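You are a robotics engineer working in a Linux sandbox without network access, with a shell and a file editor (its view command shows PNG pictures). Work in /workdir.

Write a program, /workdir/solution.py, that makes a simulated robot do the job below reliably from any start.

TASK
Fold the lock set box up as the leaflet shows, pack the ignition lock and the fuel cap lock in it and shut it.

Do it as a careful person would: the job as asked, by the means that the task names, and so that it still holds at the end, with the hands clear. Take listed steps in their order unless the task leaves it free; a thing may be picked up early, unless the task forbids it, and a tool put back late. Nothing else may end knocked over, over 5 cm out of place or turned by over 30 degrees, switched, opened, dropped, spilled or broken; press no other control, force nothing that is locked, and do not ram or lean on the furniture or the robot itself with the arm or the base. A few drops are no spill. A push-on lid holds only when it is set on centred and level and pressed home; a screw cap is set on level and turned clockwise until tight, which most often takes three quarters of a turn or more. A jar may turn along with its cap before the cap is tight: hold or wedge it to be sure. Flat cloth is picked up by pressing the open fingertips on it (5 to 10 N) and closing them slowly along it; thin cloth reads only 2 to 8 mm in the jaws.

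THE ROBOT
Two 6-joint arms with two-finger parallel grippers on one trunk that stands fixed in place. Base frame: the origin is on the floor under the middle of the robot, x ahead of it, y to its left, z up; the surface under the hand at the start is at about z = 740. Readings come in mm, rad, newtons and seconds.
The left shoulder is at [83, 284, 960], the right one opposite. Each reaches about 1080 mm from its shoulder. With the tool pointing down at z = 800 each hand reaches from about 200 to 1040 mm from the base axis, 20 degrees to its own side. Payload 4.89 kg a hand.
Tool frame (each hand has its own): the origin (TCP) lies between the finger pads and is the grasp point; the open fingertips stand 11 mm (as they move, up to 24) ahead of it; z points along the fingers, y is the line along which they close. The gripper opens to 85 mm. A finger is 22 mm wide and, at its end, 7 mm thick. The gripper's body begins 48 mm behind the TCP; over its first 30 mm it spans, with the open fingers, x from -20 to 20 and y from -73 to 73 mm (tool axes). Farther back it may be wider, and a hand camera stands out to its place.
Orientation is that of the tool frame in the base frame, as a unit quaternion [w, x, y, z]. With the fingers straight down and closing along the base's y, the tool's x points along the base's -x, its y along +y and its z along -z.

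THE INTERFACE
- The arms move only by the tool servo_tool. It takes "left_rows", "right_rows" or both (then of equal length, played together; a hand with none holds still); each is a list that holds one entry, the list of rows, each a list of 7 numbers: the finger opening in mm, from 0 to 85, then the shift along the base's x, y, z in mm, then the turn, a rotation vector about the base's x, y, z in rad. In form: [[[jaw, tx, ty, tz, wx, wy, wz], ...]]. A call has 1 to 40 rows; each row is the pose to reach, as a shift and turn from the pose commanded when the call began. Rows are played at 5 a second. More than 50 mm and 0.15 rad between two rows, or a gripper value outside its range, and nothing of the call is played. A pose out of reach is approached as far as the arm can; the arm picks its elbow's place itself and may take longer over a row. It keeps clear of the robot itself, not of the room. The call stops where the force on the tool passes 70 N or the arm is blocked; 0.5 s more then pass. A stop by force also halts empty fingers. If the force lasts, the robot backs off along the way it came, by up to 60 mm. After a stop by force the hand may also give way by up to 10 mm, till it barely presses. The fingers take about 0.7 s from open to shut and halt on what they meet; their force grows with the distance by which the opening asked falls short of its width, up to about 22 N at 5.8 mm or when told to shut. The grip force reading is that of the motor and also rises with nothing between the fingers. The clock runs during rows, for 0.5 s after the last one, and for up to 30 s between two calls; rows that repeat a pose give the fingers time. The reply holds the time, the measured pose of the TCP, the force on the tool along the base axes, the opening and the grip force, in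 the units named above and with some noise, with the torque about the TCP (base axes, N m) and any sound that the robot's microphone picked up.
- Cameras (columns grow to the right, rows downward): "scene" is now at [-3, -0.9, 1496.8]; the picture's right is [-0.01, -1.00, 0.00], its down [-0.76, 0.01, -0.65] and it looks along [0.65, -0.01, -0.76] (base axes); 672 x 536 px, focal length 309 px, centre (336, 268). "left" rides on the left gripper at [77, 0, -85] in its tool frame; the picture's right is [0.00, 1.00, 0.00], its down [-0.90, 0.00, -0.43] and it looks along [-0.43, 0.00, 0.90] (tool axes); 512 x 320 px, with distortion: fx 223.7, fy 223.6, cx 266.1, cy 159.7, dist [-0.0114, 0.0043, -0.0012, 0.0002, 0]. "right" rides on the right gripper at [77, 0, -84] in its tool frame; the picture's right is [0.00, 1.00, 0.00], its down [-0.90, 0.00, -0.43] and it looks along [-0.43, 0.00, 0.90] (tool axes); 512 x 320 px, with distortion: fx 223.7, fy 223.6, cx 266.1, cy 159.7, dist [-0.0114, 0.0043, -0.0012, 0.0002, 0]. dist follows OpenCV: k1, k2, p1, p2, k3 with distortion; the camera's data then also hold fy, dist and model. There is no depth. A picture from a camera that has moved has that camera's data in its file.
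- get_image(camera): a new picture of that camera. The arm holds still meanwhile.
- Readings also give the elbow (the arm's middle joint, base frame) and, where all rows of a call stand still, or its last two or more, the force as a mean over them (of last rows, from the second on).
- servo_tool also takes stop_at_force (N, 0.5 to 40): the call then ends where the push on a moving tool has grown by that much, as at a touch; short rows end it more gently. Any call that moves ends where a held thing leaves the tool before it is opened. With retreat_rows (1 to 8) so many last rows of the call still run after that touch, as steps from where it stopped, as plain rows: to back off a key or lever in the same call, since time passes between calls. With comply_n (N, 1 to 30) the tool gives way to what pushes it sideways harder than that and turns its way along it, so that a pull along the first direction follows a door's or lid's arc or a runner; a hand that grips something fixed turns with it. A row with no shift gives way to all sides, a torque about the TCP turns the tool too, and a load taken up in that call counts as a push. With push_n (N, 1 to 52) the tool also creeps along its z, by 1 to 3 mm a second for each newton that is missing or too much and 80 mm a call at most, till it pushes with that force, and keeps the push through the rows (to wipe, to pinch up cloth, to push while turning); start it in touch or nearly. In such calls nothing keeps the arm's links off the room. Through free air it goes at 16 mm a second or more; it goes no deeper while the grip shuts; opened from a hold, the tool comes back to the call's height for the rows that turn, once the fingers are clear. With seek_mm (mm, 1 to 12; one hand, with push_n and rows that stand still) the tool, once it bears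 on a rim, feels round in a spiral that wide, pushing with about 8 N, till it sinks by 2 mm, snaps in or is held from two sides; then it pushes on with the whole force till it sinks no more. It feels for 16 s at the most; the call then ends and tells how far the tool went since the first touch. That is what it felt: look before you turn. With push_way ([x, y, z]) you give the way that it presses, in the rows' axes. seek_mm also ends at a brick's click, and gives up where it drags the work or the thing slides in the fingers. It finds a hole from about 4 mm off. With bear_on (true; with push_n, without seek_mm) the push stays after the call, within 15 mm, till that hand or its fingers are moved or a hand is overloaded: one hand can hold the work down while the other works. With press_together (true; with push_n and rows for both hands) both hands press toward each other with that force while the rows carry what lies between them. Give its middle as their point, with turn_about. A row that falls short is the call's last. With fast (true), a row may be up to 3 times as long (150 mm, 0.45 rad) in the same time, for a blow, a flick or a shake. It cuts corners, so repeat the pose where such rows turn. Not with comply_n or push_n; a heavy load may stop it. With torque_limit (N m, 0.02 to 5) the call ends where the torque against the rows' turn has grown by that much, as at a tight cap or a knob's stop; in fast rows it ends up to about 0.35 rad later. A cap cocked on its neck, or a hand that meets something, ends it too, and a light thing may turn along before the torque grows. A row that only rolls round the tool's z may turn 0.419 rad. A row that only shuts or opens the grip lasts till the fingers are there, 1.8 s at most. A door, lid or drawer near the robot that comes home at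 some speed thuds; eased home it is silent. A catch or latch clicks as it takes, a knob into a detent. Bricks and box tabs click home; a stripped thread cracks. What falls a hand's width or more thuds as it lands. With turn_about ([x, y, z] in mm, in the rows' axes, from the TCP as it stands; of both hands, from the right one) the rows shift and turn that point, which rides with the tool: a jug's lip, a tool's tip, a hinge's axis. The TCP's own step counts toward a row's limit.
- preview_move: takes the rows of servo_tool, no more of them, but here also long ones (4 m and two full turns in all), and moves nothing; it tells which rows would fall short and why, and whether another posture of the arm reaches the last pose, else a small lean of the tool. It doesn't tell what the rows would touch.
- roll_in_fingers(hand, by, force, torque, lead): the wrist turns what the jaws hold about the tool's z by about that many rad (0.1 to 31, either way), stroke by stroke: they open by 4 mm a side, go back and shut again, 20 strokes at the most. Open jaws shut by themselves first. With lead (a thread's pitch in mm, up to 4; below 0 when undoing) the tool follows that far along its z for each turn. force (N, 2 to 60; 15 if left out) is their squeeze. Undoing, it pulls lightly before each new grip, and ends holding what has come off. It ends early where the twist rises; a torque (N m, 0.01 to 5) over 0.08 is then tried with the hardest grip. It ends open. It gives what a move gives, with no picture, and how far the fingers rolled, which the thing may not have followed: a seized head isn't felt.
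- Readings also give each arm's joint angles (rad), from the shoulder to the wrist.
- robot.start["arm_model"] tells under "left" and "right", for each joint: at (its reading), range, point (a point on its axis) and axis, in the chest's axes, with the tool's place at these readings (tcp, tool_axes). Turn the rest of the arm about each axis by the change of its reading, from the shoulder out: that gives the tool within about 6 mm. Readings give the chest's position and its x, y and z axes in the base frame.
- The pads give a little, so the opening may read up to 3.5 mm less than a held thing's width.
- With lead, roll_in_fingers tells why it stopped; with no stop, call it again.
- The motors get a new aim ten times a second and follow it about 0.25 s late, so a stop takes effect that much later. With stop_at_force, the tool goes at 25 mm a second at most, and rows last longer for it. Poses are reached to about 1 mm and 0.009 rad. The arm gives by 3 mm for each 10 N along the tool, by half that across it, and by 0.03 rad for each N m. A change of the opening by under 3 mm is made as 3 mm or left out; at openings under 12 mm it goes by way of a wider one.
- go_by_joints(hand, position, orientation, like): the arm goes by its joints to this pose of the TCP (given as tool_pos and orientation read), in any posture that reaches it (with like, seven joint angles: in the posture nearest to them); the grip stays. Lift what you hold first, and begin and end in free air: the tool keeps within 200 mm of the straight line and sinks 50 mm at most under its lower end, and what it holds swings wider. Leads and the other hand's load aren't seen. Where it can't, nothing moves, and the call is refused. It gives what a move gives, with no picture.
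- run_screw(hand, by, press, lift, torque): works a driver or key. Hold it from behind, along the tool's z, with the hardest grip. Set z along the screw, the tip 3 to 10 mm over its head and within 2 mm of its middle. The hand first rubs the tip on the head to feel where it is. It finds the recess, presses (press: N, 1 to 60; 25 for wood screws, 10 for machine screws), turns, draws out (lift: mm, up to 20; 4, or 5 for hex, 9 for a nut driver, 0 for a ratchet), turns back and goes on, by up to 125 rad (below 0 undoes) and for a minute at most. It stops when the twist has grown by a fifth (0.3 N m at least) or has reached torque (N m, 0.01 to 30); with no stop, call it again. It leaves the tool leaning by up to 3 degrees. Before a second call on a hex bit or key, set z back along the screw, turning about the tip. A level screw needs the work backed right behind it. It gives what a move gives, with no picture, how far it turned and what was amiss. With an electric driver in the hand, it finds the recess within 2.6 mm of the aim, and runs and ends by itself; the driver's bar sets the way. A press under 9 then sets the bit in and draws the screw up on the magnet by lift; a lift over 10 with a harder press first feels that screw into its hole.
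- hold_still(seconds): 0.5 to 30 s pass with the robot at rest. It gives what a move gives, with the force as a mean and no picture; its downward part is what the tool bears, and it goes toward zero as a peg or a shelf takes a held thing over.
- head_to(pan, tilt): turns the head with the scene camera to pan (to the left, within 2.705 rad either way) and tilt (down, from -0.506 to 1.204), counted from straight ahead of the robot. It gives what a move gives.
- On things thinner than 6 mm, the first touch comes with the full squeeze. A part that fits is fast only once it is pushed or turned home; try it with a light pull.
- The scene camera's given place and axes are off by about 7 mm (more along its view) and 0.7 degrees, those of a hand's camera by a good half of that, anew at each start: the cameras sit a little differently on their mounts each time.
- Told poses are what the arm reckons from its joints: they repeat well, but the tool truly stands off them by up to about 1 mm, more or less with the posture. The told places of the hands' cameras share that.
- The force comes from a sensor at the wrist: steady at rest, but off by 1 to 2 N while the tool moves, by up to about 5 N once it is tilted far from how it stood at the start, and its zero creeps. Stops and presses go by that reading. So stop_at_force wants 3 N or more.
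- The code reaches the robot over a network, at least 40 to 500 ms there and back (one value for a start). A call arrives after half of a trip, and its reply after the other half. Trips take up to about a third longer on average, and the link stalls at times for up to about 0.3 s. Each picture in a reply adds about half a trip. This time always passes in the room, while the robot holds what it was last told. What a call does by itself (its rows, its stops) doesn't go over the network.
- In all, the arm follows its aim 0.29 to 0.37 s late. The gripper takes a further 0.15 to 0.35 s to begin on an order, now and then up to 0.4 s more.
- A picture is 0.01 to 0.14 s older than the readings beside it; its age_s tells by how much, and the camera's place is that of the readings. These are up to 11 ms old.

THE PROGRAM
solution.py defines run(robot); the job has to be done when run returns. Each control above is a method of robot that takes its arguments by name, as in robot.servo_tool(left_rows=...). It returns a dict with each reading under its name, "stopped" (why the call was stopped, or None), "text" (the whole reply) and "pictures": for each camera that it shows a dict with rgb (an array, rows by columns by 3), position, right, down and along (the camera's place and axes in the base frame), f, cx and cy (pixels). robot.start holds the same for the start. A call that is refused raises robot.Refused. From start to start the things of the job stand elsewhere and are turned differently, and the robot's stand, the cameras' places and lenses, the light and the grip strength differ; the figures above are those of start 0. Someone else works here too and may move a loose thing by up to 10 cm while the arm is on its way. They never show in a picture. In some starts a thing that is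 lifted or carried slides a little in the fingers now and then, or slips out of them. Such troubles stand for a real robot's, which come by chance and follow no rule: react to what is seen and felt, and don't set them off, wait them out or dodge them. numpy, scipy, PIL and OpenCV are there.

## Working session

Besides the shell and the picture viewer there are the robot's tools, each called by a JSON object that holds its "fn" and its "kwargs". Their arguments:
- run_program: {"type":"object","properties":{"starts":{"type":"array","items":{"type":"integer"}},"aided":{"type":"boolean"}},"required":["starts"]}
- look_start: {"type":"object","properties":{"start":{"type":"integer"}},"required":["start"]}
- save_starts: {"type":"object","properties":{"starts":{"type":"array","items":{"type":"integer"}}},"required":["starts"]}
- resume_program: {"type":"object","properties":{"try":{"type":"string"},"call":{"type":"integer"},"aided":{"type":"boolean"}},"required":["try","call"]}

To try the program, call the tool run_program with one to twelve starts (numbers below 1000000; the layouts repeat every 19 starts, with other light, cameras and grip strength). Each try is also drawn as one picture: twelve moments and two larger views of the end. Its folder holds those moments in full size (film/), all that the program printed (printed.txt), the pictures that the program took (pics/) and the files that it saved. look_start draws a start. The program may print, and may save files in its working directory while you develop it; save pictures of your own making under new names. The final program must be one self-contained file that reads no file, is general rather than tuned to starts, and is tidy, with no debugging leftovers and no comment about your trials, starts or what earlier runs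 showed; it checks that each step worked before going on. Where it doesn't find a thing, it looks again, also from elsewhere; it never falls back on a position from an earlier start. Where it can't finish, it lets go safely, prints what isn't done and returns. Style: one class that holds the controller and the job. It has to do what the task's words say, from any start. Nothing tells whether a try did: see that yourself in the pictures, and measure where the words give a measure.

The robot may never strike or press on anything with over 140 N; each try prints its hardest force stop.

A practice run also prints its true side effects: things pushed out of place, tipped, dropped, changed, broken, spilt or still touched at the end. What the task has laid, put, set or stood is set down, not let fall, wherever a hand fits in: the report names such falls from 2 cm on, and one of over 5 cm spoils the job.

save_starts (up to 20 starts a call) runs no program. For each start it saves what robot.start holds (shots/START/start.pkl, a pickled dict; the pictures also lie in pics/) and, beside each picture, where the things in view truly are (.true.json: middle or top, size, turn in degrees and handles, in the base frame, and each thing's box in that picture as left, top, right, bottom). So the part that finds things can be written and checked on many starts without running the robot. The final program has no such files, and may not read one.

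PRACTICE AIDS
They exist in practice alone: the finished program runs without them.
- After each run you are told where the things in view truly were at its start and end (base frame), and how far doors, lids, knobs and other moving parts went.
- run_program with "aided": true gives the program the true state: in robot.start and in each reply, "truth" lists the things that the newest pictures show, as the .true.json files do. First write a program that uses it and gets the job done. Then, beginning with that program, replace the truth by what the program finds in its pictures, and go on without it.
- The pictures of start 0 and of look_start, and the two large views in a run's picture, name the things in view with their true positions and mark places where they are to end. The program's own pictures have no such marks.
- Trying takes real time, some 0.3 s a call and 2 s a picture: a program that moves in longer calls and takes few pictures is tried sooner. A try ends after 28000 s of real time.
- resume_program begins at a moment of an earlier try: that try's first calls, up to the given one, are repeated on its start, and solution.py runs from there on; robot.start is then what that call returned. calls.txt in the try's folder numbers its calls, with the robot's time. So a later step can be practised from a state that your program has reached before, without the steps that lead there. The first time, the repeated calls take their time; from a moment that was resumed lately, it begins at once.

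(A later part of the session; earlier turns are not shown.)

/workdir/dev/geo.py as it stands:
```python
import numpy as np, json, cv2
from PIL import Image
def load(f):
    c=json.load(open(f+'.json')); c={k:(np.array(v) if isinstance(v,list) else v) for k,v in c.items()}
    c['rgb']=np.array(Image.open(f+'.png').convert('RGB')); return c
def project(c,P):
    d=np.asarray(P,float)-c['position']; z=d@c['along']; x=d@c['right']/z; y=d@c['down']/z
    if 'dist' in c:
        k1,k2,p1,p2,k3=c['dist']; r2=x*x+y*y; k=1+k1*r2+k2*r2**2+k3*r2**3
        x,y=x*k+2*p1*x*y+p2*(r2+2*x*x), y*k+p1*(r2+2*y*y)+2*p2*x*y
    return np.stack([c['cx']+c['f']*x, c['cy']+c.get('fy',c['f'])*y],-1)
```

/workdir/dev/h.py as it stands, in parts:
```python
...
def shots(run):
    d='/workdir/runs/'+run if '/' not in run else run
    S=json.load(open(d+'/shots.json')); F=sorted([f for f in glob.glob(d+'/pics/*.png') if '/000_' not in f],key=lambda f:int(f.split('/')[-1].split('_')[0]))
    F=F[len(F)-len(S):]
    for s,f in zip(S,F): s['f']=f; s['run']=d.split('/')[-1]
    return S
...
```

```bash
cd /workdir && cat src/1_head.py src/2_motion.py
```

```text
"""Folds the lock set box, packs the ignition lock and the fuel cap lock in it and shuts it.

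Lengths are in mm, forces in N and angles in degrees. Most poses are given in the box's frame:
the origin lies on the table under the middle of the floor panel, a runs across the box, away
from the robot, b runs toward the lid and z up. The frame is mirrored when the lid lies to the
robot's right, so that one set of moves serves both ways round.
"""
import itertools
import re

import cv2
import numpy as np
from scipy import ndimage
from scipy.optimize import least_squares
from scipy.spatial.distance import cdist
from scipy.spatial.transform import Rotation

HANDS = ("left", "right")
Y, Z = np.eye(3)[1:]
FINGERS_DOWN = np.diag([-1.0, 1.0, -1.0])
CAMERA_ON_TOOL = np.array([77.0, 0.0, -85.0])
MOUNT_SPREAD = {"scene": [5, 5, 8, 0.6, 0.6, 0.6], **{hand: [3, 3, 4, 0.35, 0.35, 0.35] for hand in HANDS}}
WRIST = 242.0
UPRIGHT_REACH = 900.0
HEAD_POSES = [(0, 0.85), (0.3, 0.75), (-0.3, 0.95)]
TABLE_Z = 740.0
TABLE_COLOUR = np.array([104.0, 122.0, 105.0])
CARD = 3.0
CARD_TINT = np.array([1.62, 1.37, 1.0])

# The map of the table: cells of MAP_CELL mm, rows along the base's x and columns along its y.
MAP_CELL = 3.0
MAP = np.stack(np.meshgrid(np.arange(270, 1170, MAP_CELL), np.arange(-780, 780, MAP_CELL), indexing="ij"), -1)

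# For each lock: the width at which it is gripped, the radius of a circle round it, its places
# in the tray and the hand's azimuth when it is set down there.
LOCKS = {
    "ignition lock": {"width": 30, "radius": 55, "places": [(-30, 3), (30, 3)], "azimuth": 230},
    "fuel cap lock": {"width": 56, "radius": 28, "azimuth": 180,
                      "places": [(47, 2), (-52, 2), (56, -18), (56, 20), (-56, -18), (-56, 20)]},
}

# The part of the table that the box and the fingers need while the box is folded.
WORK_AREA = [(-30, -225), (30, -225), (100, -180), (172, -130), (172, 130), (160, 235), (80, 295), (25, 335),
             (-25, 335), (-80, 295), (-160, 235), (-172, 130), (-172, -130), (-100, -180)]

# Pairs of opposite edges by which two fingertips can slide the flat blank: a point and its outward normal.
BLANK_GRIPS = [(((0, -170), (0, -1)), ((0, 284.5), (0, 1)))] + [
    (((-140, b), (-1, 0)), ((140, b), (1, 0))) for b in (40, 0, -40)]

# The flat blank: for each panel its parent, a point on its crease, the way in which it leaves
# the crease and its outline. Panels ending in + or - come as a mirrored pair.
MIDDLE_PANELS = {
    "floor": (None, (0, 0), (0, 1), [(91.5, -69), (91.5, 69)]),
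    "front": ("floor", (0, -69), (0, -1), [(93, -117), (93, -69)]),
    "rim": ("front", (0, -117), (0, -1), [(89, -124), (89, -117)]),
    "inner": ("rim", (0, -124), (0, -1),
              [(33, -170), (36, -173.3), (66, -173.3), (69, -170), (86.3, -170), (89, -124)]),
    "back": ("floor", (0, 69), (0, 1), [(93, 69), (93, 117)]),
    "lid": ("back", (0, 117), (0, 1), [(87, 117), (87, 245)]),
    "flap": ("lid", (0, 245), (0, 1), [(82.5, 245), (71, 284.5)]),
}
PAIRED_PANELS = {
    "side": ("floor", (91.5, 0), (1, 0), [(91.5, -65.6), (140, -65.6), (140, 65.6), (91.5, 65.6)]),
    "front ear": ("side", (0, -65.6), (0, -1),
                  [(94.5, -65.6), (94.5, -125.7), (128.5, -125.7), (138, -105), (138, -65.6)]),
    "back ear": ("side", (0, 65.6), (0, 1), [(94.5, 65.6), (138, 65.6), (138, 101.5), (128.5, 122), (94.5, 122)]),
    "wing": ("lid", (87, 0), (1, 0),
             [(87, 124), (98, 126.5), (110, 137.5), (119, 151), (127.2, 168), (127.2, 223.5), (87, 239)]),
}

# The stretch of each paired panel's cut edge that shows the card's flutes: its a, and its b from and to.
FLUTED_EDGES = {"side": (140, -60, 60), "front ear": (138, -105, -67), "back ear": (138, 67, 102),
                "wing": (127.2, 168, 223)}
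FLUTE_PITCH = 7.7

# The outer top edge of the tray once its walls are locked.
TRAY_TOP = [(-93.8, -71, 47), (93.8, -71, 47), (93.8, 64, 47), (-93.8, 64, 47)]


def sin(deg):
    return np.sin(np.radians(deg))


def cos(deg):
    return np.cos(np.radians(deg))


def wrap(deg, period=360):
    return (deg + period / 2) % period - period / 2


def turn(axis, deg):
    return Rotation.from_rotvec(np.asarray(axis, float) * np.radians(deg)).as_matrix()


def rotvec(matrix):
    return Rotation.from_matrix(matrix).as_rotvec()


def tool(camera=180, lean=0, toward=0):
    """Fingers down, the camera on the side of azimuth `camera`, the hand leaning `toward` an azimuth."""
    return turn([-sin(toward), cos(toward), 0], lean) @ turn(Z, camera - 180) @ FINGERS_DOWN


def signs(names):
    """On which sides of the box the paired panels among these lie."""
    return [1 if name.endswith("+") else -1 for name in names if name[-1] in "+-"]


def finger_length(opening):
    """How far the fingertips stand ahead of the TCP."""
    return np.sqrt(57.5 ** 2 - (opening / 2 - 5.5) ** 2) - 33.2


class LockSetPacker:
    """The controller of both arms and the job. A step that cannot be done raises RuntimeError."""

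    def __init__(self, robot):
        self.robot = robot
        self.reply = robot.start
        self.sounds = ""
        self.rise = {hand: 0.0 for hand in HANDS}
        self.aim = {hand: self.measured(hand) for hand in HANDS}
        self.shoulders = {hand: self.shoulder(hand) for hand in HANDS}
        self.mounts = {camera: np.zeros(6) for camera in ("scene",) + HANDS}
        self.gains = {}
        self.calibrated = False
        self.mirror, self.front_hand, self.lid_hand = 1, "right", "left"
        self.box = np.array([700.0, 0.0, 0.0])
        self.angles = {}
        self.table_edge = self.clearance = self.floor_room = None
        self.loose = []
        self.swerves = [0, 0, 180, 0, 90, 270]
        self.build_model()

    # ------------------------------------------------------------------ readings

    def call(self, name, **arguments):
        reply = getattr(self.robot, name)(**arguments)
        if "left_tool_pos" in reply:
            self.reply = reply
        self.sounds += " ".join(re.findall(r"heard: (.*)", reply["text"]))
        return reply

    def picture(self, camera):
        pic = dict(self.call("get_image", camera=camera)["pictures"][camera], name=camera)
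        pic["position"] = pic["position"] - Z * self.rise.get(camera, 0.0)
        pic["rgb"] = self.true_colours(pic)
        return pic

    def shoulder(self, hand):
        """Where the arm's first, upright axis stands."""
        start = self.robot.start
        point = np.array(start["arm_model"][hand]["point"][0])
        return (start["chest position"] + point @ np.array(start["chest axes"]))[:2]

    def measured(self, hand):
        w, x, y, z = self.reply[hand + "_orientation"]
        return (np.array(self.reply[hand + "_tool_pos"]) - Z * self.rise[hand],
                Rotation.from_quat([x, y, z, w]).as_matrix(), float(np.clip(self.opening(hand), 0, 85)))

    def opening(self, hand):
        return self.reply[hand + "_gripper_width"]

    def force(self, hand):
        """The force on the tool in the box's frame."""
        force = self.reply.get(hand + "_mean force", self.reply[hand + "_contact_force"])
        return np.array(force) @ self.box_axes(self.box)[0]

    def tip(self, hand, edge=(0, 0, 0)):
        """Where the fingertips are in the box's frame; `edge` is a point beside their middle."""
        position, matrix, opening = self.measured(hand)
        axes, origin = self.box_axes(self.box)
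        return (position + matrix @ [edge[0], edge[1] * self.mirror, edge[2] + finger_length(opening)] - origin) @ axes

    # ------------------------------------------------------------------ moving

    def at(self, point, matrix, jaw=0, edge=(0, 0, 0), box=None):
        """The pose (TCP, axes, opening) that puts the fingertips at a point of the box's frame."""
        axes, origin = self.box_axes(self.box if box is None else box)
        matrix = axes @ matrix @ np.diag([1, self.mirror, 1])
        offset = [edge[0], edge[1] * self.mirror, edge[2] + finger_length(jaw)]
        return origin + axes @ np.asarray(point, float) - matrix @ offset, matrix, jaw

    def reach_lean(self, hand, point, height=0):
        """The turn that leans a hand toward its shoulder as far as it takes to reach this high over a point."""
        way = self.shoulders[hand] - point[:2]
        far = np.linalg.norm(way)
        beyond = far - UPRIGHT_REACH + height ** 2 / 1600
        return turn([-way[1] / far, way[0] / far, 0], np.clip(beyond / 4.5, 0, 28))

    def move(self, paths, step=40, holding=False, **limits):
        """Takes each hand in `paths` through its poses, in rows of `step` mm at most.

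        Returns False if the move ended early at a touch that was asked for, or because what the
        hand was `holding` left it."""
        rows = {hand: [self.aim[hand]] for hand in paths}
        for goals in zip(*paths.values()):
            legs = [(rows[hand], *rows[hand][-1][:2], *goal) for hand, goal in zip(paths, goals)]
            count = int(max(max(np.linalg.norm(p1 - p0) / step, np.linalg.norm(rotvec(r1 @ r0.T)) / 0.13)
                            for _, p0, r0, p1, r1, _ in legs)) + 1
            for row, p0, r0, p1, r1, jaw in legs:
                spin = np.degrees(rotvec(r1 @ r0.T))
                row += [(p0 + (p1 - p0) * t, turn(spin, t) @ r0, jaw) for t in np.arange(1, count + 1) / count]
        done, total, restarts = 1, len(next(iter(rows.values()))), 0
        both = {hand: rows.get(hand, [self.aim[hand]] * total) for hand in HANDS}
        while done < total:
            batch = {hand: [[float(jaw), *(p - self.aim[hand][0]).tolist(), *rotvec(r @ self.aim[hand][1].T).tolist()]
                            for p, r, jaw in rows[hand][done:done + 40]] for hand in rows}
            count = min(next((i for i, row in enumerate(part) if np.linalg.norm(row[4:]) > 2.6), len(part))
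                        for part in batch.values())
            reply = self.call("servo_tool", **{hand + "_rows": [batch[hand][:count]] for hand in rows}, **limits)
            stopped = reply["stopped"]
            if not stopped:
                done += count
                for hand in rows:
                    self.aim[hand] = rows[hand][done - 1]
                    if hand + " hand out of reach" in reply["text"]:
                        self.settle_aim(hand)
                continue
            # After a stop both hands count from where they stand, so a hand that was pressing has to press anew.
            rows = both
            self.aim = {hand: self.measured(hand)[:2] + rows[hand][done][2:] for hand in HANDS}
            # Card that slides off a finger is also told as a thing leaving the tool.
            lost = "left the tool" in stopped
            if holding if lost else "stop_at_force" in limits:
                return False
            restarts += 1
            if not lost or restarts > 8:
                raise RuntimeError("a move was stopped: " + stopped)
            row = re.search(r"row (\d+)", stopped)
            done += max(int(row.group(1)) - 1, 0) if row else 0
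        return True

    def settle_aim(self, hand):
        """Counts from where a free hand stands if it has not come to the pose it was sent to."""
        if np.linalg.norm(self.measured(hand)[0] - self.aim[hand][0]) > 2:
            self.aim[hand] = self.measured(hand)[:2] + self.aim[hand][2:]

    def go(self, hand, *poses, **options):
        return self.move({hand: poses}, **options)

    def shift(self, hand, by=(0, 0, 0), jaw=None, **options):
        position, matrix, opening = self.aim[hand]
        position = position + self.box_axes(self.box)[0] @ np.asarray(by, float)
        return self.go(hand, (position, matrix, opening if jaw is None else jaw), **options)

    def wait(self, seconds):
        self.call("hold_still", seconds=seconds)

    def lifted(self, hand, height):
        """The hand's pose, raised if need be until the fingertips are this high over the table."""
        position, matrix, jaw = self.aim[hand]
        return position + Z * max(height - self.tip(hand)[2], 0), matrix, jaw

    def release(self, hand, by=11):
        """Opens the fingers by so much and draws them up."""
        self.shift(hand, jaw=min(self.opening(hand) + by, 85))
        self.go(hand, self.lifted(hand, 110))
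        self.settle_aim(hand)

    def aside(self, hand):
        return np.array([480.0, np.sign(self.shoulders[hand][1]) * 500, TABLE_Z + 360]), FINGERS_DOWN, 85

    def stand_aside(self, *hands):
        self.move({hand: [self.lifted(hand, 150), self.aside(hand)] for hand in hands or HANDS}, step=48)

    def view_pose(self, hand, point, height, camera=180, lean=0):
        """The pose from which the hand's camera, `height` over the table, has this point in clear view."""
        matrix = tool(camera, lean, camera + 180)
        for _ in range(2):
            sight = matrix @ [-sin(12), 0, cos(12)]
            position = np.array([*point[:2], TABLE_Z]) + sight * height / sight[2] - matrix @ CAMERA_ON_TOOL
            pose = position, matrix, 85
            matrix = self.reach_lean(hand, position - WRIST * matrix[:, 2], height - 60) @ matrix
        return pose

    def look_from(self, poses):
        """Brings the hands to these poses, lets them settle and takes a picture with each."""
        self.move({hand: [self.lifted(hand, 100), pose, pose, pose] for hand, pose in poses.items()})
        pics = [self.picture(hand) for hand in poses]
        for hand in HANDS:
            self.settle_aim(hand)
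        return pics

    def look_down(self, hand, point, height):
        """One hand's picture of a point on the table, with the other hand out of the way."""
        self.stand_aside(*[other for other in HANDS if other != hand])
        return self.look_from({hand: self.view_pose(hand, point, height, lean=8)})[0]

    def hand_for(self, point):
        return min(HANDS, key=lambda hand: np.linalg.norm(point - self.shoulders[hand]))
```

```bash
cd /workdir && cat src/8_shut.py dev/exp_tip.py
```

```text
    # ------------------------------------------------------------------ shutting the lid

    def raise_lid(self):
        """Lifts the flat lid by its flap, gets a finger under it and pushes it up and over the tray."""
        hand, flap = self.lid_hand, self.angles["flap"]

        def on_flap(a, jaw, out=22):
            b, z = 176 + out * cos(flap), out * sin(flap)
            point = (0, 69 + b * cos(a) - z * sin(a), 1.5 + b * sin(a) + z * cos(a))
            return self.at(point, tool(180, flap - 90 + a, -90))[:2] + (jaw,)

        self.go(hand, on_flap(0, 28, 100), on_flap(0, 28))
        self.go(hand, on_flap(0, 0))
        self.go(hand, *[on_flap(a, 0) for a in range(4, 61, 4)])
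        self.wait(3)
        self.go(hand, *[on_flap(a, 0) for a in range(56, 27, -4)])
        self.go(hand, on_flap(28, 36))
        self.go(hand, on_flap(28, 36, 70))

        def under(a):
            radius = 176 + a / 45
            return self.at((0, 69 + radius * cos(a), 1.5 + radius * sin(a)), tool(-90, np.clip(75 - a, 0, 52), 90),
                           edge=(11, 0, -25))

        low = tool(-90, 50, 90)
        self.go(hand, self.at((0, 310, 170), tool()), self.at((0, 310, 100), low), self.at((0, 280, 40), low))
        self.go(hand, under(14))
        self.go(hand, *[under(a) for a in range(18, 91, 3)])
        self.go(hand, *[self.at(self.lid_point(a, 104 + (a - 90) / 9), tool(-90), edge=(11, 0, 0))
                        for a in range(93, 136, 3)])
        self.go(hand, self.on_lid(135, 95))

    def right_lid(self):
        """Brings a lid that has sprung half open back over the tray. The back wall has to stand first,
        or the wings catch on the ears."""
        hand, low = self.lid_hand, tool(180, 50, 90)
        self.go(hand, self.at((0, 260, 200), tool()), self.at((0, 240, 60), low), self.at((0, 150, 14), low))
        self.go(hand, *[self.at((0, 71 + 42 * cos(a), 1.5 + 42 * sin(a)), low) for a in range(20, 91, 5)])
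        self.go(hand, self.at((0, 72, 58), low), self.at(self.lid_point(133, 40), low), self.on_lid(143, 76), step=4)

    @staticmethod
    def lid_point(angle, radius):
        """A point on the lid's outer face when the back wall stands and the lid has turned by `angle` in all."""
        return 0, 69 + radius * cos(angle) + 1.5 * sin(angle), 49.5 + radius * sin(angle) - 1.5 * cos(angle)

    def on_lid(self, angle, radius, jaw=0):
        """The pose with the tip of the finger nearer the flap on the lid."""
        return self.at(self.lid_point(angle, radius), tool(180, 20, 90), jaw, edge=(0, -jaw / 2, 0))

    def tuck_lid(self):
        """Lowers the lid while the other hand guides the flap in behind the front wall, and presses it home.

        One finger bears on the lid, and the other backs the box against the guide's push. True if the lid
        went all the way down."""
        hand, guide = self.lid_hand, self.front_hand

        def astride(angle, gap=0):
            return self.at((0, 70 + gap, 41), tool(180, 0.943 * (187.3 - angle), 90), 85, edge=(0, 42.5, 0))

        def on_flap(b, z):
            return self.at((0, b, z), tool(-90, 14, -90), edge=(-11, 0, 0))

        self.go(hand, *[self.on_lid(150, 76, jaw) for jaw in (0, 14, 28, 42, 54, 64, 72, 79, 85)], step=4)
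        self.go(hand, astride(153, 10), astride(156), step=4)
        # The guide's side has to meet the flap's edge: a push on the flap's face would only lower the lid.
        catch = 93 + 39.5 * sin(155 + self.angles["flap"])
        self.go(guide, on_flap(-150, catch + 10), on_flap(-100, catch))
        before = self.force(hand)
        self.go(guide, on_flap(-82, catch), on_flap(-60, 52 + catch / 4), on_flap(-51, 68), step=4)
        for push in (0, 4, 8):
            self.go(hand, astride(156), step=3)
            for a, b, z in ((159, -51, 65), (162, -53, 62), (165, -55, 61), (168, -58, 61)):
                self.move({hand: [astride(a)], guide: [on_flap(b + push, z)]}, step=3)
            if (self.force(hand) - before)[2] < 10:
                break
        self.go(guide, on_flap(-90, 70), on_flap(-120, 70))
        self.go(hand, *[astride(a) for a in range(170, 183, 2)], stop_at_force=20)
        self.wait(5)
        home = self.tip(hand, (0, -42.5, 0))[2] < 55
        self.shift(hand, (0, 6, 20), step=4)
        self.shift(hand, (0, 0, 80))
        return home

    def lid_is_down(self):
        """Looks across the box from low down, where a lid that has come up stands out against the table."""
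        self.stand_aside(self.lid_hand)
        view = self.view_pose(self.front_hand, self.box[:2] + [30, 0], 200, lean=-35)
        pic = self.look_from({self.front_hand: view})[0]
        self.angles.update({"back": 90, "lid": 90, "flap": 90})
        grid = np.stack(np.meshgrid(np.arange(-90, 135, 2), np.arange(-130, 130, 2), indexing="ij"), -1) + self.box[:2]
        top, box, _ = self.top_view(pic, grid, 50)
        return np.sum(self.is_card(top) & ~ndimage.binary_dilation(box, iterations=5)) < 60

    def shut_lid(self):
        holder, holding = self.front_hand, tool(180, 50, -90)
        for bring_over in (self.raise_lid, self.right_lid, self.right_lid):
            self.go(holder, self.at((-91.5, -35, 110), holding), self.at((-91.5, -35, 100), holding))
            if not self.go(holder, self.at((-91.5, -35, 59), holding), step=5, stop_at_force=8):
                break
            self.go(holder, self.at((-91.5, -35, 44), holding), step=3)
            bring_over()
            self.go(holder, self.at((-91.5, -40, 60), holding), self.at((-91.5, -120, 90), holding),
                    self.at((-30, -260, 90), holding))
            home = self.tuck_lid()
            if self.lid_is_down() and home:
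                return
            self.angles.update({"back": 50, "lid": 50, "flap": 27})
            pic = self.look_down(holder, self.in_base((0, -70), self.box), 310)
            self.box, agreement = self.fit_box([pic], self.box, ["tray"], windows=(30, 14, 7, 3, 2))
            if agreement < 0.4:
                break
        raise RuntimeError("the lid does not stay down")

    # ------------------------------------------------------------------ the job

    def withdraw(self):
        """Sets down or lets go of what the hands hold, and takes them clear."""
        for hand in HANDS:
            if self.holds(hand):
                self.lower(hand)
            if 2 < self.opening(hand) < 70:
                self.release(hand)
        self.stand_aside()

    def run(self):
        steps = [("laying the blank out", self.lay_out_blank),
                 ("folding the sides up", self.fold_sides),
                 ("folding the ears in", self.fold_ears),
                 ("locking the front wall", self.fold_front),
                 ("folding the lid's wings and flap up", self.fold_lid_flaps),
                 ("packing the locks", self.pack_locks),
                 ("shutting the lid", self.shut_lid)]
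        for k, (_, step) in enumerate(steps):
            try:
                step()
            except Exception as trouble:
                print(f"Stopped because {trouble}. Not done: " + ", ".join(name for name, _ in steps[k:]) + ".")
                break
        else:
            print("The box is folded, both locks are in it and its lid is shut.")
        try:
            self.withdraw()
        except Exception as trouble:
            print(f"The hands could not be taken clear because {trouble}.")


def run(robot):
    LockSetPacker(robot).run()

def lockinfo(s,name):
    t=s.truth.get(name); ax,o=s.box_axes(s.box); return t and (np.round((t['centre']-o)@ax).astype(int).tolist(),t['tilt'])
def knock(s,name,rng,mode):
    """takes a lock and lets it fall askew"""
    for _ in range(4):
        s.look_round(0,0.85) ; s.inspect()
        lock=s.find_lock(name,[np.array(s.truth[name]['centre'][:2])] if name in s.truth else [])
        if s.grasp(lock): break
    else: return False
    hand=lock['hand']; out=90 if hand=='left' else 270; front=hand==s.front_hand; az=180+rng.uniform(-70,70)
    if mode=='tray': ab=(rng.uniform(35,55),rng.uniform(-25,25)); h=85
    elif mode=='in': ab=(rng.uniform(-50,55) if name==I else rng.uniform(15,60),rng.uniform(-42,30))
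    elif mode=='wall': ab=(rng.uniform(-60 if name==I else 10,60),-67+rng.uniform(-12,32))
    else: ab=(rng.uniform(-40,100),rng.uniform(-250,-125) if front else rng.uniform(350,400)); h=50
    goal=s.in_base(ab,s.box)
    if not s.carry(lock,goal,az-lock['azimuth']): s.go(hand,s.lifted(hand,110)); return True
    if mode in('wall','in'):
        s.go(hand,s.lifted(hand,74),holding=True); s.release(hand,14); return True
    s.go(hand,s.lifted(hand,100),holding=True); d=out+rng.uniform(-30,30)
    if 'cap' in name:
        az=(d+180)%360; lock['axes']=tool(az); s.go(hand,s.carrying_pose(lock,goal,100),holding=True)
        lock['axes']=tool(az,rng.uniform(52,62),d)
    else: lock['axes']=tool(180+d-out,rng.uniform(45,55),d); h=max(h,70); az=180
    s.go(hand,s.carrying_pose(lock,goal,100),holding=True); s.go(hand,s.carrying_pose(lock,goal,h),holding=True,stop_at_force=8)
    s.release(hand,25); s.go(hand,(s.lifted(hand,130)[0],tool(az),85)); return True
def run(robot):
    s=Dev(robot); rng=np.random.default_rng(int(abs(robot.start['left_tool_pos'][0])*10+robot.start['pictures']['scene']['rgb'].sum()%1000)+SEED)
    out=open('trials.txt','w')
    def note(*a): print(*a,file=out); out.flush(); log('#####',*a)
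    try:
        for f in(s.lay_out_blank,s.fold_sides,s.fold_ears,s.fold_front,s.fold_lid_flaps): f()
        cap=LOCKS.pop(C)
        for k,(name,mode) in enumerate(PLAN):
            if name==C: LOCKS[C]=cap
            try:
                ok=knock(s,name,rng,mode); s.look_round(0,0.85); s.inspect(); before=lockinfo(s,name); n=s.n; s.swerves=[0,0,180,0,90,270]
                try: s.pack_locks(); res='ok'
                except RuntimeError as e: res=str(e)
                note(k,name[:3],mode,ok,'call',n,'+',s.n-n,before,'pushes',6-len(s.swerves),'->',res,[lockinfo(s,x) for x in LOCKS],s.box.round())
                if res!='ok': return
            except RuntimeError as e: note(k,'ERR',e); s.withdraw(); return
        s.shut_lid(); note('shut')
    except Exception: note(traceback.format_exc()[-400:])
    s.withdraw(); s.picture('scene')
C,I="fuel cap lock","ignition lock"; SEED=1
PLAN=[(I,'wall'),(I,'wall'),(I,'in'),(I,'wall'),(C,'wall'),(C,'in'),(C,'wall'),(C,'tray'),(C,'wall')]
```

```bash
cd /workdir/dev && python3 t17.py '065_start177160:'$(python3 - <<'E'
import sys; sys.path.insert(0,'/workdir/dev')
from h import *
S=[x for x in shots('/workdir/runs/065_start177160') if 709<=x['n']<=780 and x['cam']!='scene']
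print(','.join(str(x['n']) for x in S[:4]))
E
) '065_start92225:'$(python3 - <<'E'
import sys; sys.path.insert(0,'/workdir/dev')
from h import *
S=[x for x in shots('/workdir/runs/065_start92225') if 244<=x['n']<=283 and x['cam']!='scene']
print(','.join(str(x['n']) for x in S[:4]))
E
); cat h.py | head -60
```

```text
709 {'fue': (59, 49, None, np.True_, (210, 80)), 'ign': (106, 49, None, np.True_, (np.float64(106.96894115132216), 54))}
711 {'fue': (55, 54, None, np.True_, (180, 80)), 'ign': (98, 41, None, np.True_, (np.float64(112.2814931916385), 39))}
712 {'fue': (59, 49, None, np.True_, (210, 80)), 'ign': (105, 49, None, np.True_, (np.float64(107.19488903742985), 54))}
718 {'ign': (100, 42, None, np.True_, (np.float64(112.16845031890364), 54)), 'fue': (55, 47, None, np.True_, (180, 80))}
244 {}
246 {'ign': (101, 51, None, np.True_, (np.float64(252.50203398840875), 39))}
247 {}
import sys,glob,json,time,os; sys.path.insert(0,'/workdir/dev')
from geo import load
from PIL import Image
src=''.join(open(f).read() for f in sorted(glob.glob('/workdir/src/[0-9]*.py')))
exec(compile(src,'solution','exec'))
np.set_printoptions(precision=2,suppress=True,linewidth=200)
def mk(m=1):
    s=LockSetPacker.__new__(LockSetPacker); s.build_model(); s.mirror=m; s.angles={}; s.calibrated=False; s.gains={}; s.box=np.array([700.,0,0]); s.shoulders={'left':np.array([60,420.]),'right':np.array([60,-420.])}
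    s.mounts={k:np.zeros(6) for k in('left','right','scene')}; return s
def pic(f):
    f=f[:-4] if f.endswith('.png') else f
    p=load(f); p['name']=f.split('_')[-1]; return p
def draw(s,p,pose,names=None,k=2,angles=None):
    im=cv2.resize(p['rgb'],None,fx=k,fy=k,interpolation=cv2.INTER_CUBIC); fr=s.panel_frames(pose,s.angles if angles is None else angles)
    P,_=s.edge_points(fr,s.camera_frame(p)[1],names or list(s.panels))
    for q in s.project(p,P): cv2.circle(im,tuple(np.int32((q+.5)*k-.5+.5)),1,(255,0,0),-1)
    return im
def grid(ims,cols,out='/workdir/v/a.png'):
    h=max(i.shape[0] for i in ims); w=max(i.shape[1] for i in ims)
    ims=[np.pad(i,((0,h-i.shape[0]),(0,w-i.shape[1]),(0,0))) for i in ims]
    while len(ims)%cols: ims.append(ims[0]*0)
    Image.fromarray(np.uint8(np.vstack([np.hstack(ims[i:i+cols]) for i in range(0,len(ims),cols)]))).save(out)
def shots(run):
    d='/workdir/runs/'+run if '/' not in run else run
    S=json.load(open(d+'/shots.json')); F=sorted([f for f in glob.glob(d+'/pics/*.png') if '/000_' not in f],key=lambda f:int(f.split('/')[-1].split('_')[0]))
    F=F[len(F)-len(S):]
    for s,f in zip(S,F): s['f']=f; s['run']=d.split('/')[-1]
    return S
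def spic(s):
    p=pic(s['f']); p['position']=p['position']-Z*s['rise']; return p
NAMES={'F':'front','T':'rim','I':'inner','B':'back','Lid':'lid','Fl':'flap'}
def true_angles(sh):
    m=sh['mirror']; A={}
    for k,v in sh['ang'].items():
        if k in NAMES: A[NAMES[k]]=v
        else: A[{'s':'side','f':'front ear','b':'back ear','w':'wing'}[k[1]]+('+' if (k[0]=='R')==(m>0) else '-')]=v
    return A
def state(group):
    s=mk(group[0]['mirror']); s.box=np.array(group[0]['box']); s.angles=dict(group[0]['angles']); s.table_edge=group[0]['edge']; s.calibrated=True
    for g in group: s.mounts[g['cam']]=np.array(g['mount'])
    return s,[spic(g) for g in group]
def groups(run,where='inspect'):
    S=[s for s in shots(run) if where in s['where']]; G=[]
    for s in S:
        if G and s['n']==G[-1][-1]['n']+1: G[-1].append(s)
        else: G.append([s])
    return G
def err(s,pose,true):
    d=(np.array(true)-pose)[:2]@s.box_axes(pose)[0][:2,:2]; return np.array([*d,wrap(true[2]-pose[2])])
def drawmatch(s,p,pose,names,window=5,k=3):
    im=cv2.resize(p['rgb'],None,fx=k,fy=k,interpolation=cv2.INTER_CUBIC); fr=s.panel_frames(pose,s.angles)
    P,_=s.edge_points(fr,s.camera_frame(p)[1],names); f,px,n,c=s.match_outline(p,fr,names,window)
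    for q in s.project(p,P)[f]: cv2.circle(im,tuple(np.int32((q+.5)*k)),1,(255,0,0),-1)
    for q in px: cv2.circle(im,tuple(np.int32((q+.5)*k)),1,(0,0,255),-1)
    return imTraceback (most recent call last):
  File "/workdir/dev/t17.py", line 11, in <module>
    c=s.in_base((0,50),s.box) if 'look_at_box' in sh['where'] else np.array(sh['locks']['fuel cap lock']['centre'][:2])
                                                                            ~~~~~~~~~~~^^^^^^^^^^^^^^^^^
KeyError: 'fuel cap lock'
```

```bash
cd /workdir/dev && python3 - <<'E'
from h import *
for run,lo,hi in (('065_start177160',709,780),('065_start92225',244,283),('065_start414048',824,935)):
    print(run)
    for x in shots('/workdir/runs/'+run):
        if lo<=x['n']<=hi: print(x['n'],x['cam'],x['where'][-70:], {k[:3]:(np.round(v['centre']).tolist(),v['tilt']) for k,v in x['locks'].items()})
E
```

```text
065_start177160
709 right ['look_from:282', 'look_at_box', 'inspect'] {'ign': ([578.0, 48.0, 759.0], 135), 'fue': ([638.0, 51.0, 759.0], 180)}
711 left ['look_from:282', 'look_at_box', 'inspect', 'pack_locks'] {'ign': ([578.0, 48.0, 759.0], 135), 'fue': ([638.0, 51.0, 759.0], 180)}
712 right ['look_from:282', 'look_at_box', 'inspect', 'pack_locks'] {'ign': ([578.0, 48.0, 759.0], 135), 'fue': ([638.0, 51.0, 759.0], 180)}
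715 scene ['look_round:566', 'find_lock', 'pack_locks'] {'ign': ([578.0, 48.0, 759.0], 135), 'fue': ([638.0, 51.0, 759.0], 180)}
718 left ['look_from:282', 'look_down', 'examine', 'find_lock', 'pack_locks'] {'ign': ([578.0, 48.0, 759.0], 135), 'fue': ([638.0, 51.0, 759.0], 180)}
720 left ['grasp:1157', 'pack_locks'] {'ign': ([578.0, 48.0, 759.0], 135), 'fue': ([638.0, 51.0, 759.0], 180)}
731 left ['look_from:282', 'look_at_box', 'inspect', 'pack_locks'] {'ign': ([585.0, 55.0, 759.0], 135), 'fue': ([638.0, 51.0, 759.0], 180)}
732 right ['look_from:282', 'look_at_box', 'inspect', 'pack_locks'] {'ign': ([585.0, 55.0, 759.0], 135), 'fue': ([638.0, 51.0, 759.0], 180)}
735 scene ['look_round:566', 'find_lock', 'pack_locks'] {'ign': ([585.0, 55.0, 759.0], 135), 'fue': ([638.0, 51.0, 759.0], 180)}
738 left ['look_from:282', 'look_down', 'examine', 'find_lock', 'pack_locks'] {'ign': ([585.0, 55.0, 759.0], 135), 'fue': ([638.0, 51.0, 759.0], 180)}
741 scene ['look_round:566', 'find_lock', 'pack_locks'] {'ign': ([585.0, 55.0, 759.0], 135), 'fue': ([638.0, 51.0, 759.0], 180)}
744 left ['look_from:282', 'look_down', 'examine', 'find_lock', 'pack_locks'] {'ign': ([585.0, 55.0, 759.0], 135), 'fue': ([638.0, 51.0, 759.0], 180)}
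747 scene ['look_round:566', 'find_lock', 'pack_locks'] {'ign': ([585.0, 55.0, 759.0], 135), 'fue': ([638.0, 51.0, 759.0], 180)}
750 left ['look_from:282', 'look_down', 'examine', 'find_lock', 'pack_locks'] {'ign': ([585.0, 55.0, 759.0], 135), 'fue': ([638.0, 51.0, 759.0], 180)}
753 left ['look_from:282', 'look_down', 'examine', 'find_lock', 'pack_locks'] {'ign': ([585.0, 55.0, 759.0], 135), 'fue': ([638.0, 51.0, 759.0], 180)}
756 left ['look_from:282', 'look_down', 'examine', 'find_lock', 'pack_locks'] {'ign': ([585.0, 55.0, 759.0], 135), 'fue': ([638.0, 51.0, 759.0], 180)}
759 right ['look_from:282', 'look_down', 'examine', 'find_lock', 'pack_locks'] {'ign': ([585.0, 55.0, 759.0], 135), 'fue': ([638.0, 51.0, 759.0], 180)}
762 right ['look_from:282', 'look_down', 'examine', 'find_lock', 'pack_locks'] {'ign': ([585.0, 55.0, 759.0], 135), 'fue': ([638.0, 51.0, 759.0], 180)}
765 right ['look_from:282', 'look_down', 'examine', 'find_lock', 'pack_locks'] {'ign': ([585.0, 55.0, 759.0], 135), 'fue': ([638.0, 51.0, 759.0], 180)}
768 left ['look_from:282', 'look_down', 'examine', 'find_lock', 'pack_locks'] {'ign': ([585.0, 55.0, 759.0], 135), 'fue': ([638.0, 51.0, 759.0], 180)}
771 left ['look_from:282', 'look_down', 'examine', 'find_lock', 'pack_locks'] {'ign': ([585.0, 55.0, 759.0], 135), 'fue': ([638.0, 51.0, 759.0], 180)}
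774 right ['look_from:282', 'look_down', 'examine', 'find_lock', 'pack_locks'] {'ign': ([585.0, 55.0, 759.0], 135), 'fue': ([638.0, 51.0, 759.0], 180)}
777 right ['look_from:282', 'look_down', 'examine', 'find_lock', 'pack_locks'] {'ign': ([585.0, 55.0, 759.0], 135), 'fue': ([638.0, 51.0, 759.0], 180)}
780 right ['look_from:282', 'look_down', 'examine', 'find_lock', 'pack_locks'] {'ign': ([585.0, 55.0, 759.0], 135), 'fue': ([638.0, 51.0, 759.0], 180)}
065_start92225
244 right ['look_from:282', 'look_at_box', 'inspect'] {'ign': ([659.0, 87.0, 775.0], 24)}
246 left ['look_from:282', 'look_at_box', 'inspect', 'pack_locks'] {'ign': ([659.0, 87.0, 775.0], 24)}
247 right ['look_from:282', 'look_at_box', 'inspect', 'pack_locks'] {'ign': ([659.0, 87.0, 775.0], 24)}
250 scene ['look_round:566', 'find_lock', 'pack_locks'] {'ign': ([659.0, 87.0, 775.0], 24)}
253 left ['look_from:282', 'look_down', 'examine', 'find_lock', 'pack_locks'] {'ign': ([659.0, 87.0, 775.0], 24)}
255 left ['grasp:1157', 'pack_locks'] {'ign': ([659.0, 87.0, 775.0], 24)}
258 left ['look_from:282', 'look_at_box', 'inspect', 'pack_locks'] {'ign': ([659.0, 87.0, 775.0], 24)}
259 right ['look_from:282', 'look_at_box', 'inspect', 'pack_locks'] {'ign': ([659.0, 87.0, 775.0], 24)}
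262 scene ['look_round:566', 'find_lock', 'pack_locks'] {'ign': ([659.0, 87.0, 775.0], 24)}
265 left ['look_from:282', 'look_down', 'examine', 'find_lock', 'pack_locks'] {'ign': ([659.0, 87.0, 775.0], 24)}
267 left ['grasp:1157', 'pack_locks'] {'ign': ([659.0, 87.0, 775.0], 24)}
270 left ['look_from:282', 'look_at_box', 'inspect', 'pack_locks'] {'ign': ([659.0, 87.0, 775.0], 24)}
271 right ['look_from:282', 'look_at_box', 'inspect', 'pack_locks'] {'ign': ([659.0, 87.0, 775.0], 24)}
274 scene ['look_round:566', 'find_lock', 'pack_locks'] {'ign': ([659.0, 87.0, 775.0], 24)}
277 left ['look_from:282', 'look_down', 'examine', 'find_lock', 'pack_locks'] {'ign': ([659.0, 87.0, 775.0], 24)}
279 left ['grasp:1157', 'pack_locks'] {'ign': ([659.0, 87.0, 775.0], 24)}
282 left ['look_from:282', 'look_at_box', 'inspect', 'pack_locks'] {'ign': ([659.0, 87.0, 775.0], 24)}
283 right ['look_from:282', 'look_at_box', 'inspect', 'pack_locks'] {'ign': ([659.0, 87.0, 775.0], 24)}
065_start414048
824 right ['look_from:282', 'look_at_box', 'inspect'] {'ign': ([590.0, -52.0, 759.0], 124), 'fue': ([668.0, -91.0, 772.0], 90)}
826 left ['look_from:282', 'look_at_box', 'inspect', 'pack_locks'] {'ign': ([590.0, -52.0, 759.0], 124), 'fue': ([668.0, -91.0, 772.0], 90)}
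827 right ['look_from:282', 'look_at_box', 'inspect', 'pack_locks'] {'ign': ([590.0, -52.0, 759.0], 124), 'fue': ([668.0, -91.0, 772.0], 90)}
830 scene ['look_round:566', 'find_lock', 'pack_locks'] {'ign': ([590.0, -52.0, 759.0], 124), 'fue': ([668.0, -91.0, 772.0], 90)}
833 right ['look_from:282', 'look_down', 'examine', 'find_lock', 'pack_locks'] {'ign': ([590.0, -52.0, 759.0], 124), 'fue': ([668.0, -91.0, 772.0], 90)}
835 right ['grasp:1157', 'pack_locks'] {'ign': ([590.0, -52.0, 759.0], 124), 'fue': ([668.0, -91.0, 772.0], 90)}
847 left ['look_from:282', 'look_at_box', 'inspect', 'pack_locks'] {'ign': ([592.0, -53.0, 759.0], 124), 'fue': ([668.0, -91.0, 772.0], 90)}
848 right ['look_from:282', 'look_at_box', 'inspect', 'pack_locks'] {'ign': ([592.0, -53.0, 759.0], 124), 'fue': ([668.0, -91.0, 772.0], 90)}
851 scene ['look_round:566', 'find_lock', 'pack_locks'] {'ign': ([592.0, -53.0, 759.0], 124), 'fue': ([668.0, -91.0, 772.0], 90)}
854 right ['look_from:282', 'look_down', 'examine', 'find_lock', 'pack_locks'] {'ign': ([592.0, -53.0, 759.0], 124), 'fue': ([668.0, -91.0, 772.0], 90)}
859 left ['look_from:282', 'look_at_box', 'inspect', 'pack_locks'] {'ign': ([599.0, -62.0, 759.0], 135), 'fue': ([676.0, -109.0, 769.0], 70)}
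860 right ['look_from:282', 'look_at_box', 'inspect', 'pack_locks'] {'ign': ([599.0, -62.0, 759.0], 135), 'fue': ([676.0, -109.0, 769.0], 70)}
863 scene ['look_round:566', 'find_lock', 'pack_locks'] {'ign': ([599.0, -62.0, 759.0], 135), 'fue': ([676.0, -109.0, 769.0], 70)}
866 right ['look_from:282', 'look_down', 'examine', 'find_lock', 'pack_locks'] {'ign': ([599.0, -62.0, 759.0], 135), 'fue': ([676.0, -109.0, 769.0], 70)}
869 right ['look_from:282', 'look_down', 'examine', 'find_lock', 'pack_locks'] {'ign': ([599.0, -62.0, 759.0], 135), 'fue': ([676.0, -109.0, 769.0], 70)}
872 right ['look_from:282', 'look_down', 'examine', 'find_lock', 'pack_locks'] {'ign': ([599.0, -62.0, 759.0], 135), 'fue': ([676.0, -109.0, 769.0], 70)}
875 right ['look_from:282', 'look_down', 'examine', 'find_lock', 'pack_locks'] {'ign': ([599.0, -62.0, 759.0], 135), 'fue': ([676.0, -109.0, 769.0], 70)}
878 scene ['look_round:566', 'find_lock', 'pack_locks'] {'ign': ([599.0, -62.0, 759.0], 135), 'fue': ([676.0, -109.0, 769.0], 70)}
881 right ['look_from:282', 'look_down', 'examine', 'find_lock', 'pack_locks'] {'ign': ([599.0, -62.0, 759.0], 135), 'fue': ([676.0, -109.0, 769.0], 70)}
884 right ['look_from:282', 'look_down', 'examine', 'find_lock', 'pack_locks'] {'ign': ([599.0, -62.0, 759.0], 135), 'fue': ([676.0, -109.0, 769.0], 70)}
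887 right ['look_from:282', 'look_down', 'examine', 'find_lock', 'pack_locks'] {'ign': ([599.0, -62.0, 759.0], 135), 'fue': ([676.0, -109.0, 769.0], 70)}
890 right ['look_from:282', 'look_down', 'examine', 'find_lock', 'pack_locks'] {'ign': ([599.0, -62.0, 759.0], 135), 'fue': ([676.0, -109.0, 769.0], 70)}
893 scene ['look_round:566', 'find_lock', 'pack_locks'] {'ign': ([599.0, -62.0, 759.0], 135), 'fue': ([676.0, -109.0, 769.0], 70)}
896 right ['look_from:282', 'look_down', 'examine', 'find_lock', 'pack_locks'] {'ign': ([599.0, -62.0, 759.0], 135), 'fue': ([676.0, -109.0, 769.0], 70)}
899 right ['look_from:282', 'look_down', 'examine', 'find_lock', 'pack_locks'] {'ign': ([599.0, -62.0, 759.0], 135), 'fue': ([676.0, -109.0, 769.0], 70)}
902 right ['look_from:282', 'look_down', 'examine', 'find_lock', 'pack_locks'] {'ign': ([599.0, -62.0, 759.0], 135), 'fue': ([676.0, -109.0, 769.0], 70)}
905 right ['look_from:282', 'look_down', 'examine', 'find_lock', 'pack_locks'] {'ign': ([599.0, -62.0, 759.0], 135), 'fue': ([676.0, -109.0, 769.0], 70)}
908 right ['look_from:282', 'look_down', 'examine', 'find_lock', 'pack_locks'] {'ign': ([599.0, -62.0, 759.0], 135), 'fue': ([676.0, -109.0, 769.0], 70)}
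911 right ['look_from:282', 'look_down', 'examine', 'find_lock', 'pack_locks'] {'ign': ([599.0, -62.0, 759.0], 135), 'fue': ([676.0, -109.0, 769.0], 70)}
914 right ['look_from:282', 'look_down', 'examine', 'find_lock', 'pack_locks'] {'ign': ([599.0, -62.0, 759.0], 135), 'fue': ([676.0, -109.0, 769.0], 70)}
917 left ['look_from:282', 'look_down', 'examine', 'find_lock', 'pack_locks'] {'ign': ([599.0, -62.0, 759.0], 135), 'fue': ([676.0, -109.0, 769.0], 70)}
920 left ['look_from:282', 'look_down', 'examine', 'find_lock', 'pack_locks'] {'ign': ([599.0, -62.0, 759.0], 135), 'fue': ([676.0, -109.0, 769.0], 70)}
923 right ['look_from:282', 'look_down', 'examine', 'find_lock', 'pack_locks'] {'ign': ([599.0, -62.0, 759.0], 135), 'fue': ([676.0, -109.0, 769.0], 70)}
926 right ['look_from:282', 'look_down', 'examine', 'find_lock', 'pack_locks'] {'ign': ([599.0, -62.0, 759.0], 135), 'fue': ([676.0, -109.0, 769.0], 70)}
929 right ['look_from:282', 'look_down', 'examine', 'find_lock', 'pack_locks'] {'ign': ([599.0, -62.0, 759.0], 135), 'fue': ([676.0, -109.0, 769.0], 70)}
932 left ['look_from:282', 'look_down', 'examine', 'find_lock', 'pack_locks'] {'ign': ([599.0, -62.0, 759.0], 135), 'fue': ([676.0, -109.0, 769.0], 70)}
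935 left ['look_from:282', 'look_down', 'examine', 'find_lock', 'pack_locks'] {'ign': ([599.0, -62.0, 759.0], 135), 'fue': ([676.0, -109.0, 769.0], 70)}
```

```bash
cd /workdir/dev && python3 - <<'E'
s=open('t17.py').read()
s=s.replace("np.array(sh['locks']['fuel cap lock']['centre'][:2])","np.array(list(sh['locks'].values())[-1]['centre'][:2])")
open('t17.py','w').write(s)
E
python3 t17.py '065_start177160:718,720,731,738' '065_start92225:246,253,255,258' '065_start414048:854,859,866,869'
```

```text
718 {'ign': (100, 42, None, np.True_, (np.float64(112.16845031890364), 54)), 'fue': (55, 47, None, np.True_, (180, 80))}
720 {'ign': (101, 42, None, np.True_, (np.float64(112.71020654180165), 54))}
731 {'ign': (118, 65, None, np.True_, (np.float64(164.34329585933014), 54))}
738 {'ign': (120, 65, None, np.True_, (np.float64(161.85883802592525), 54))}
246 {'ign': (101, 51, None, np.True_, (np.float64(252.50203398840875), 39))}
253 {'ign': (108, 51, None, np.False_, (np.float64(261.8935111862669), 39))}
255 {}
258 {'ign': (101, 50, None, np.True_, (np.float64(252.6293015950139), 39))}
854 {'fue': (44, 31, np.float64(112.48447876057652), np.True_, None)}
859 {'ign': (102, 57, None, np.True_, (np.float64(230.18601531584162), 54)), 'fue': (46, 45, np.float64(45.00000000000633), np.True_, None)}
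866 {}
869 {}
```

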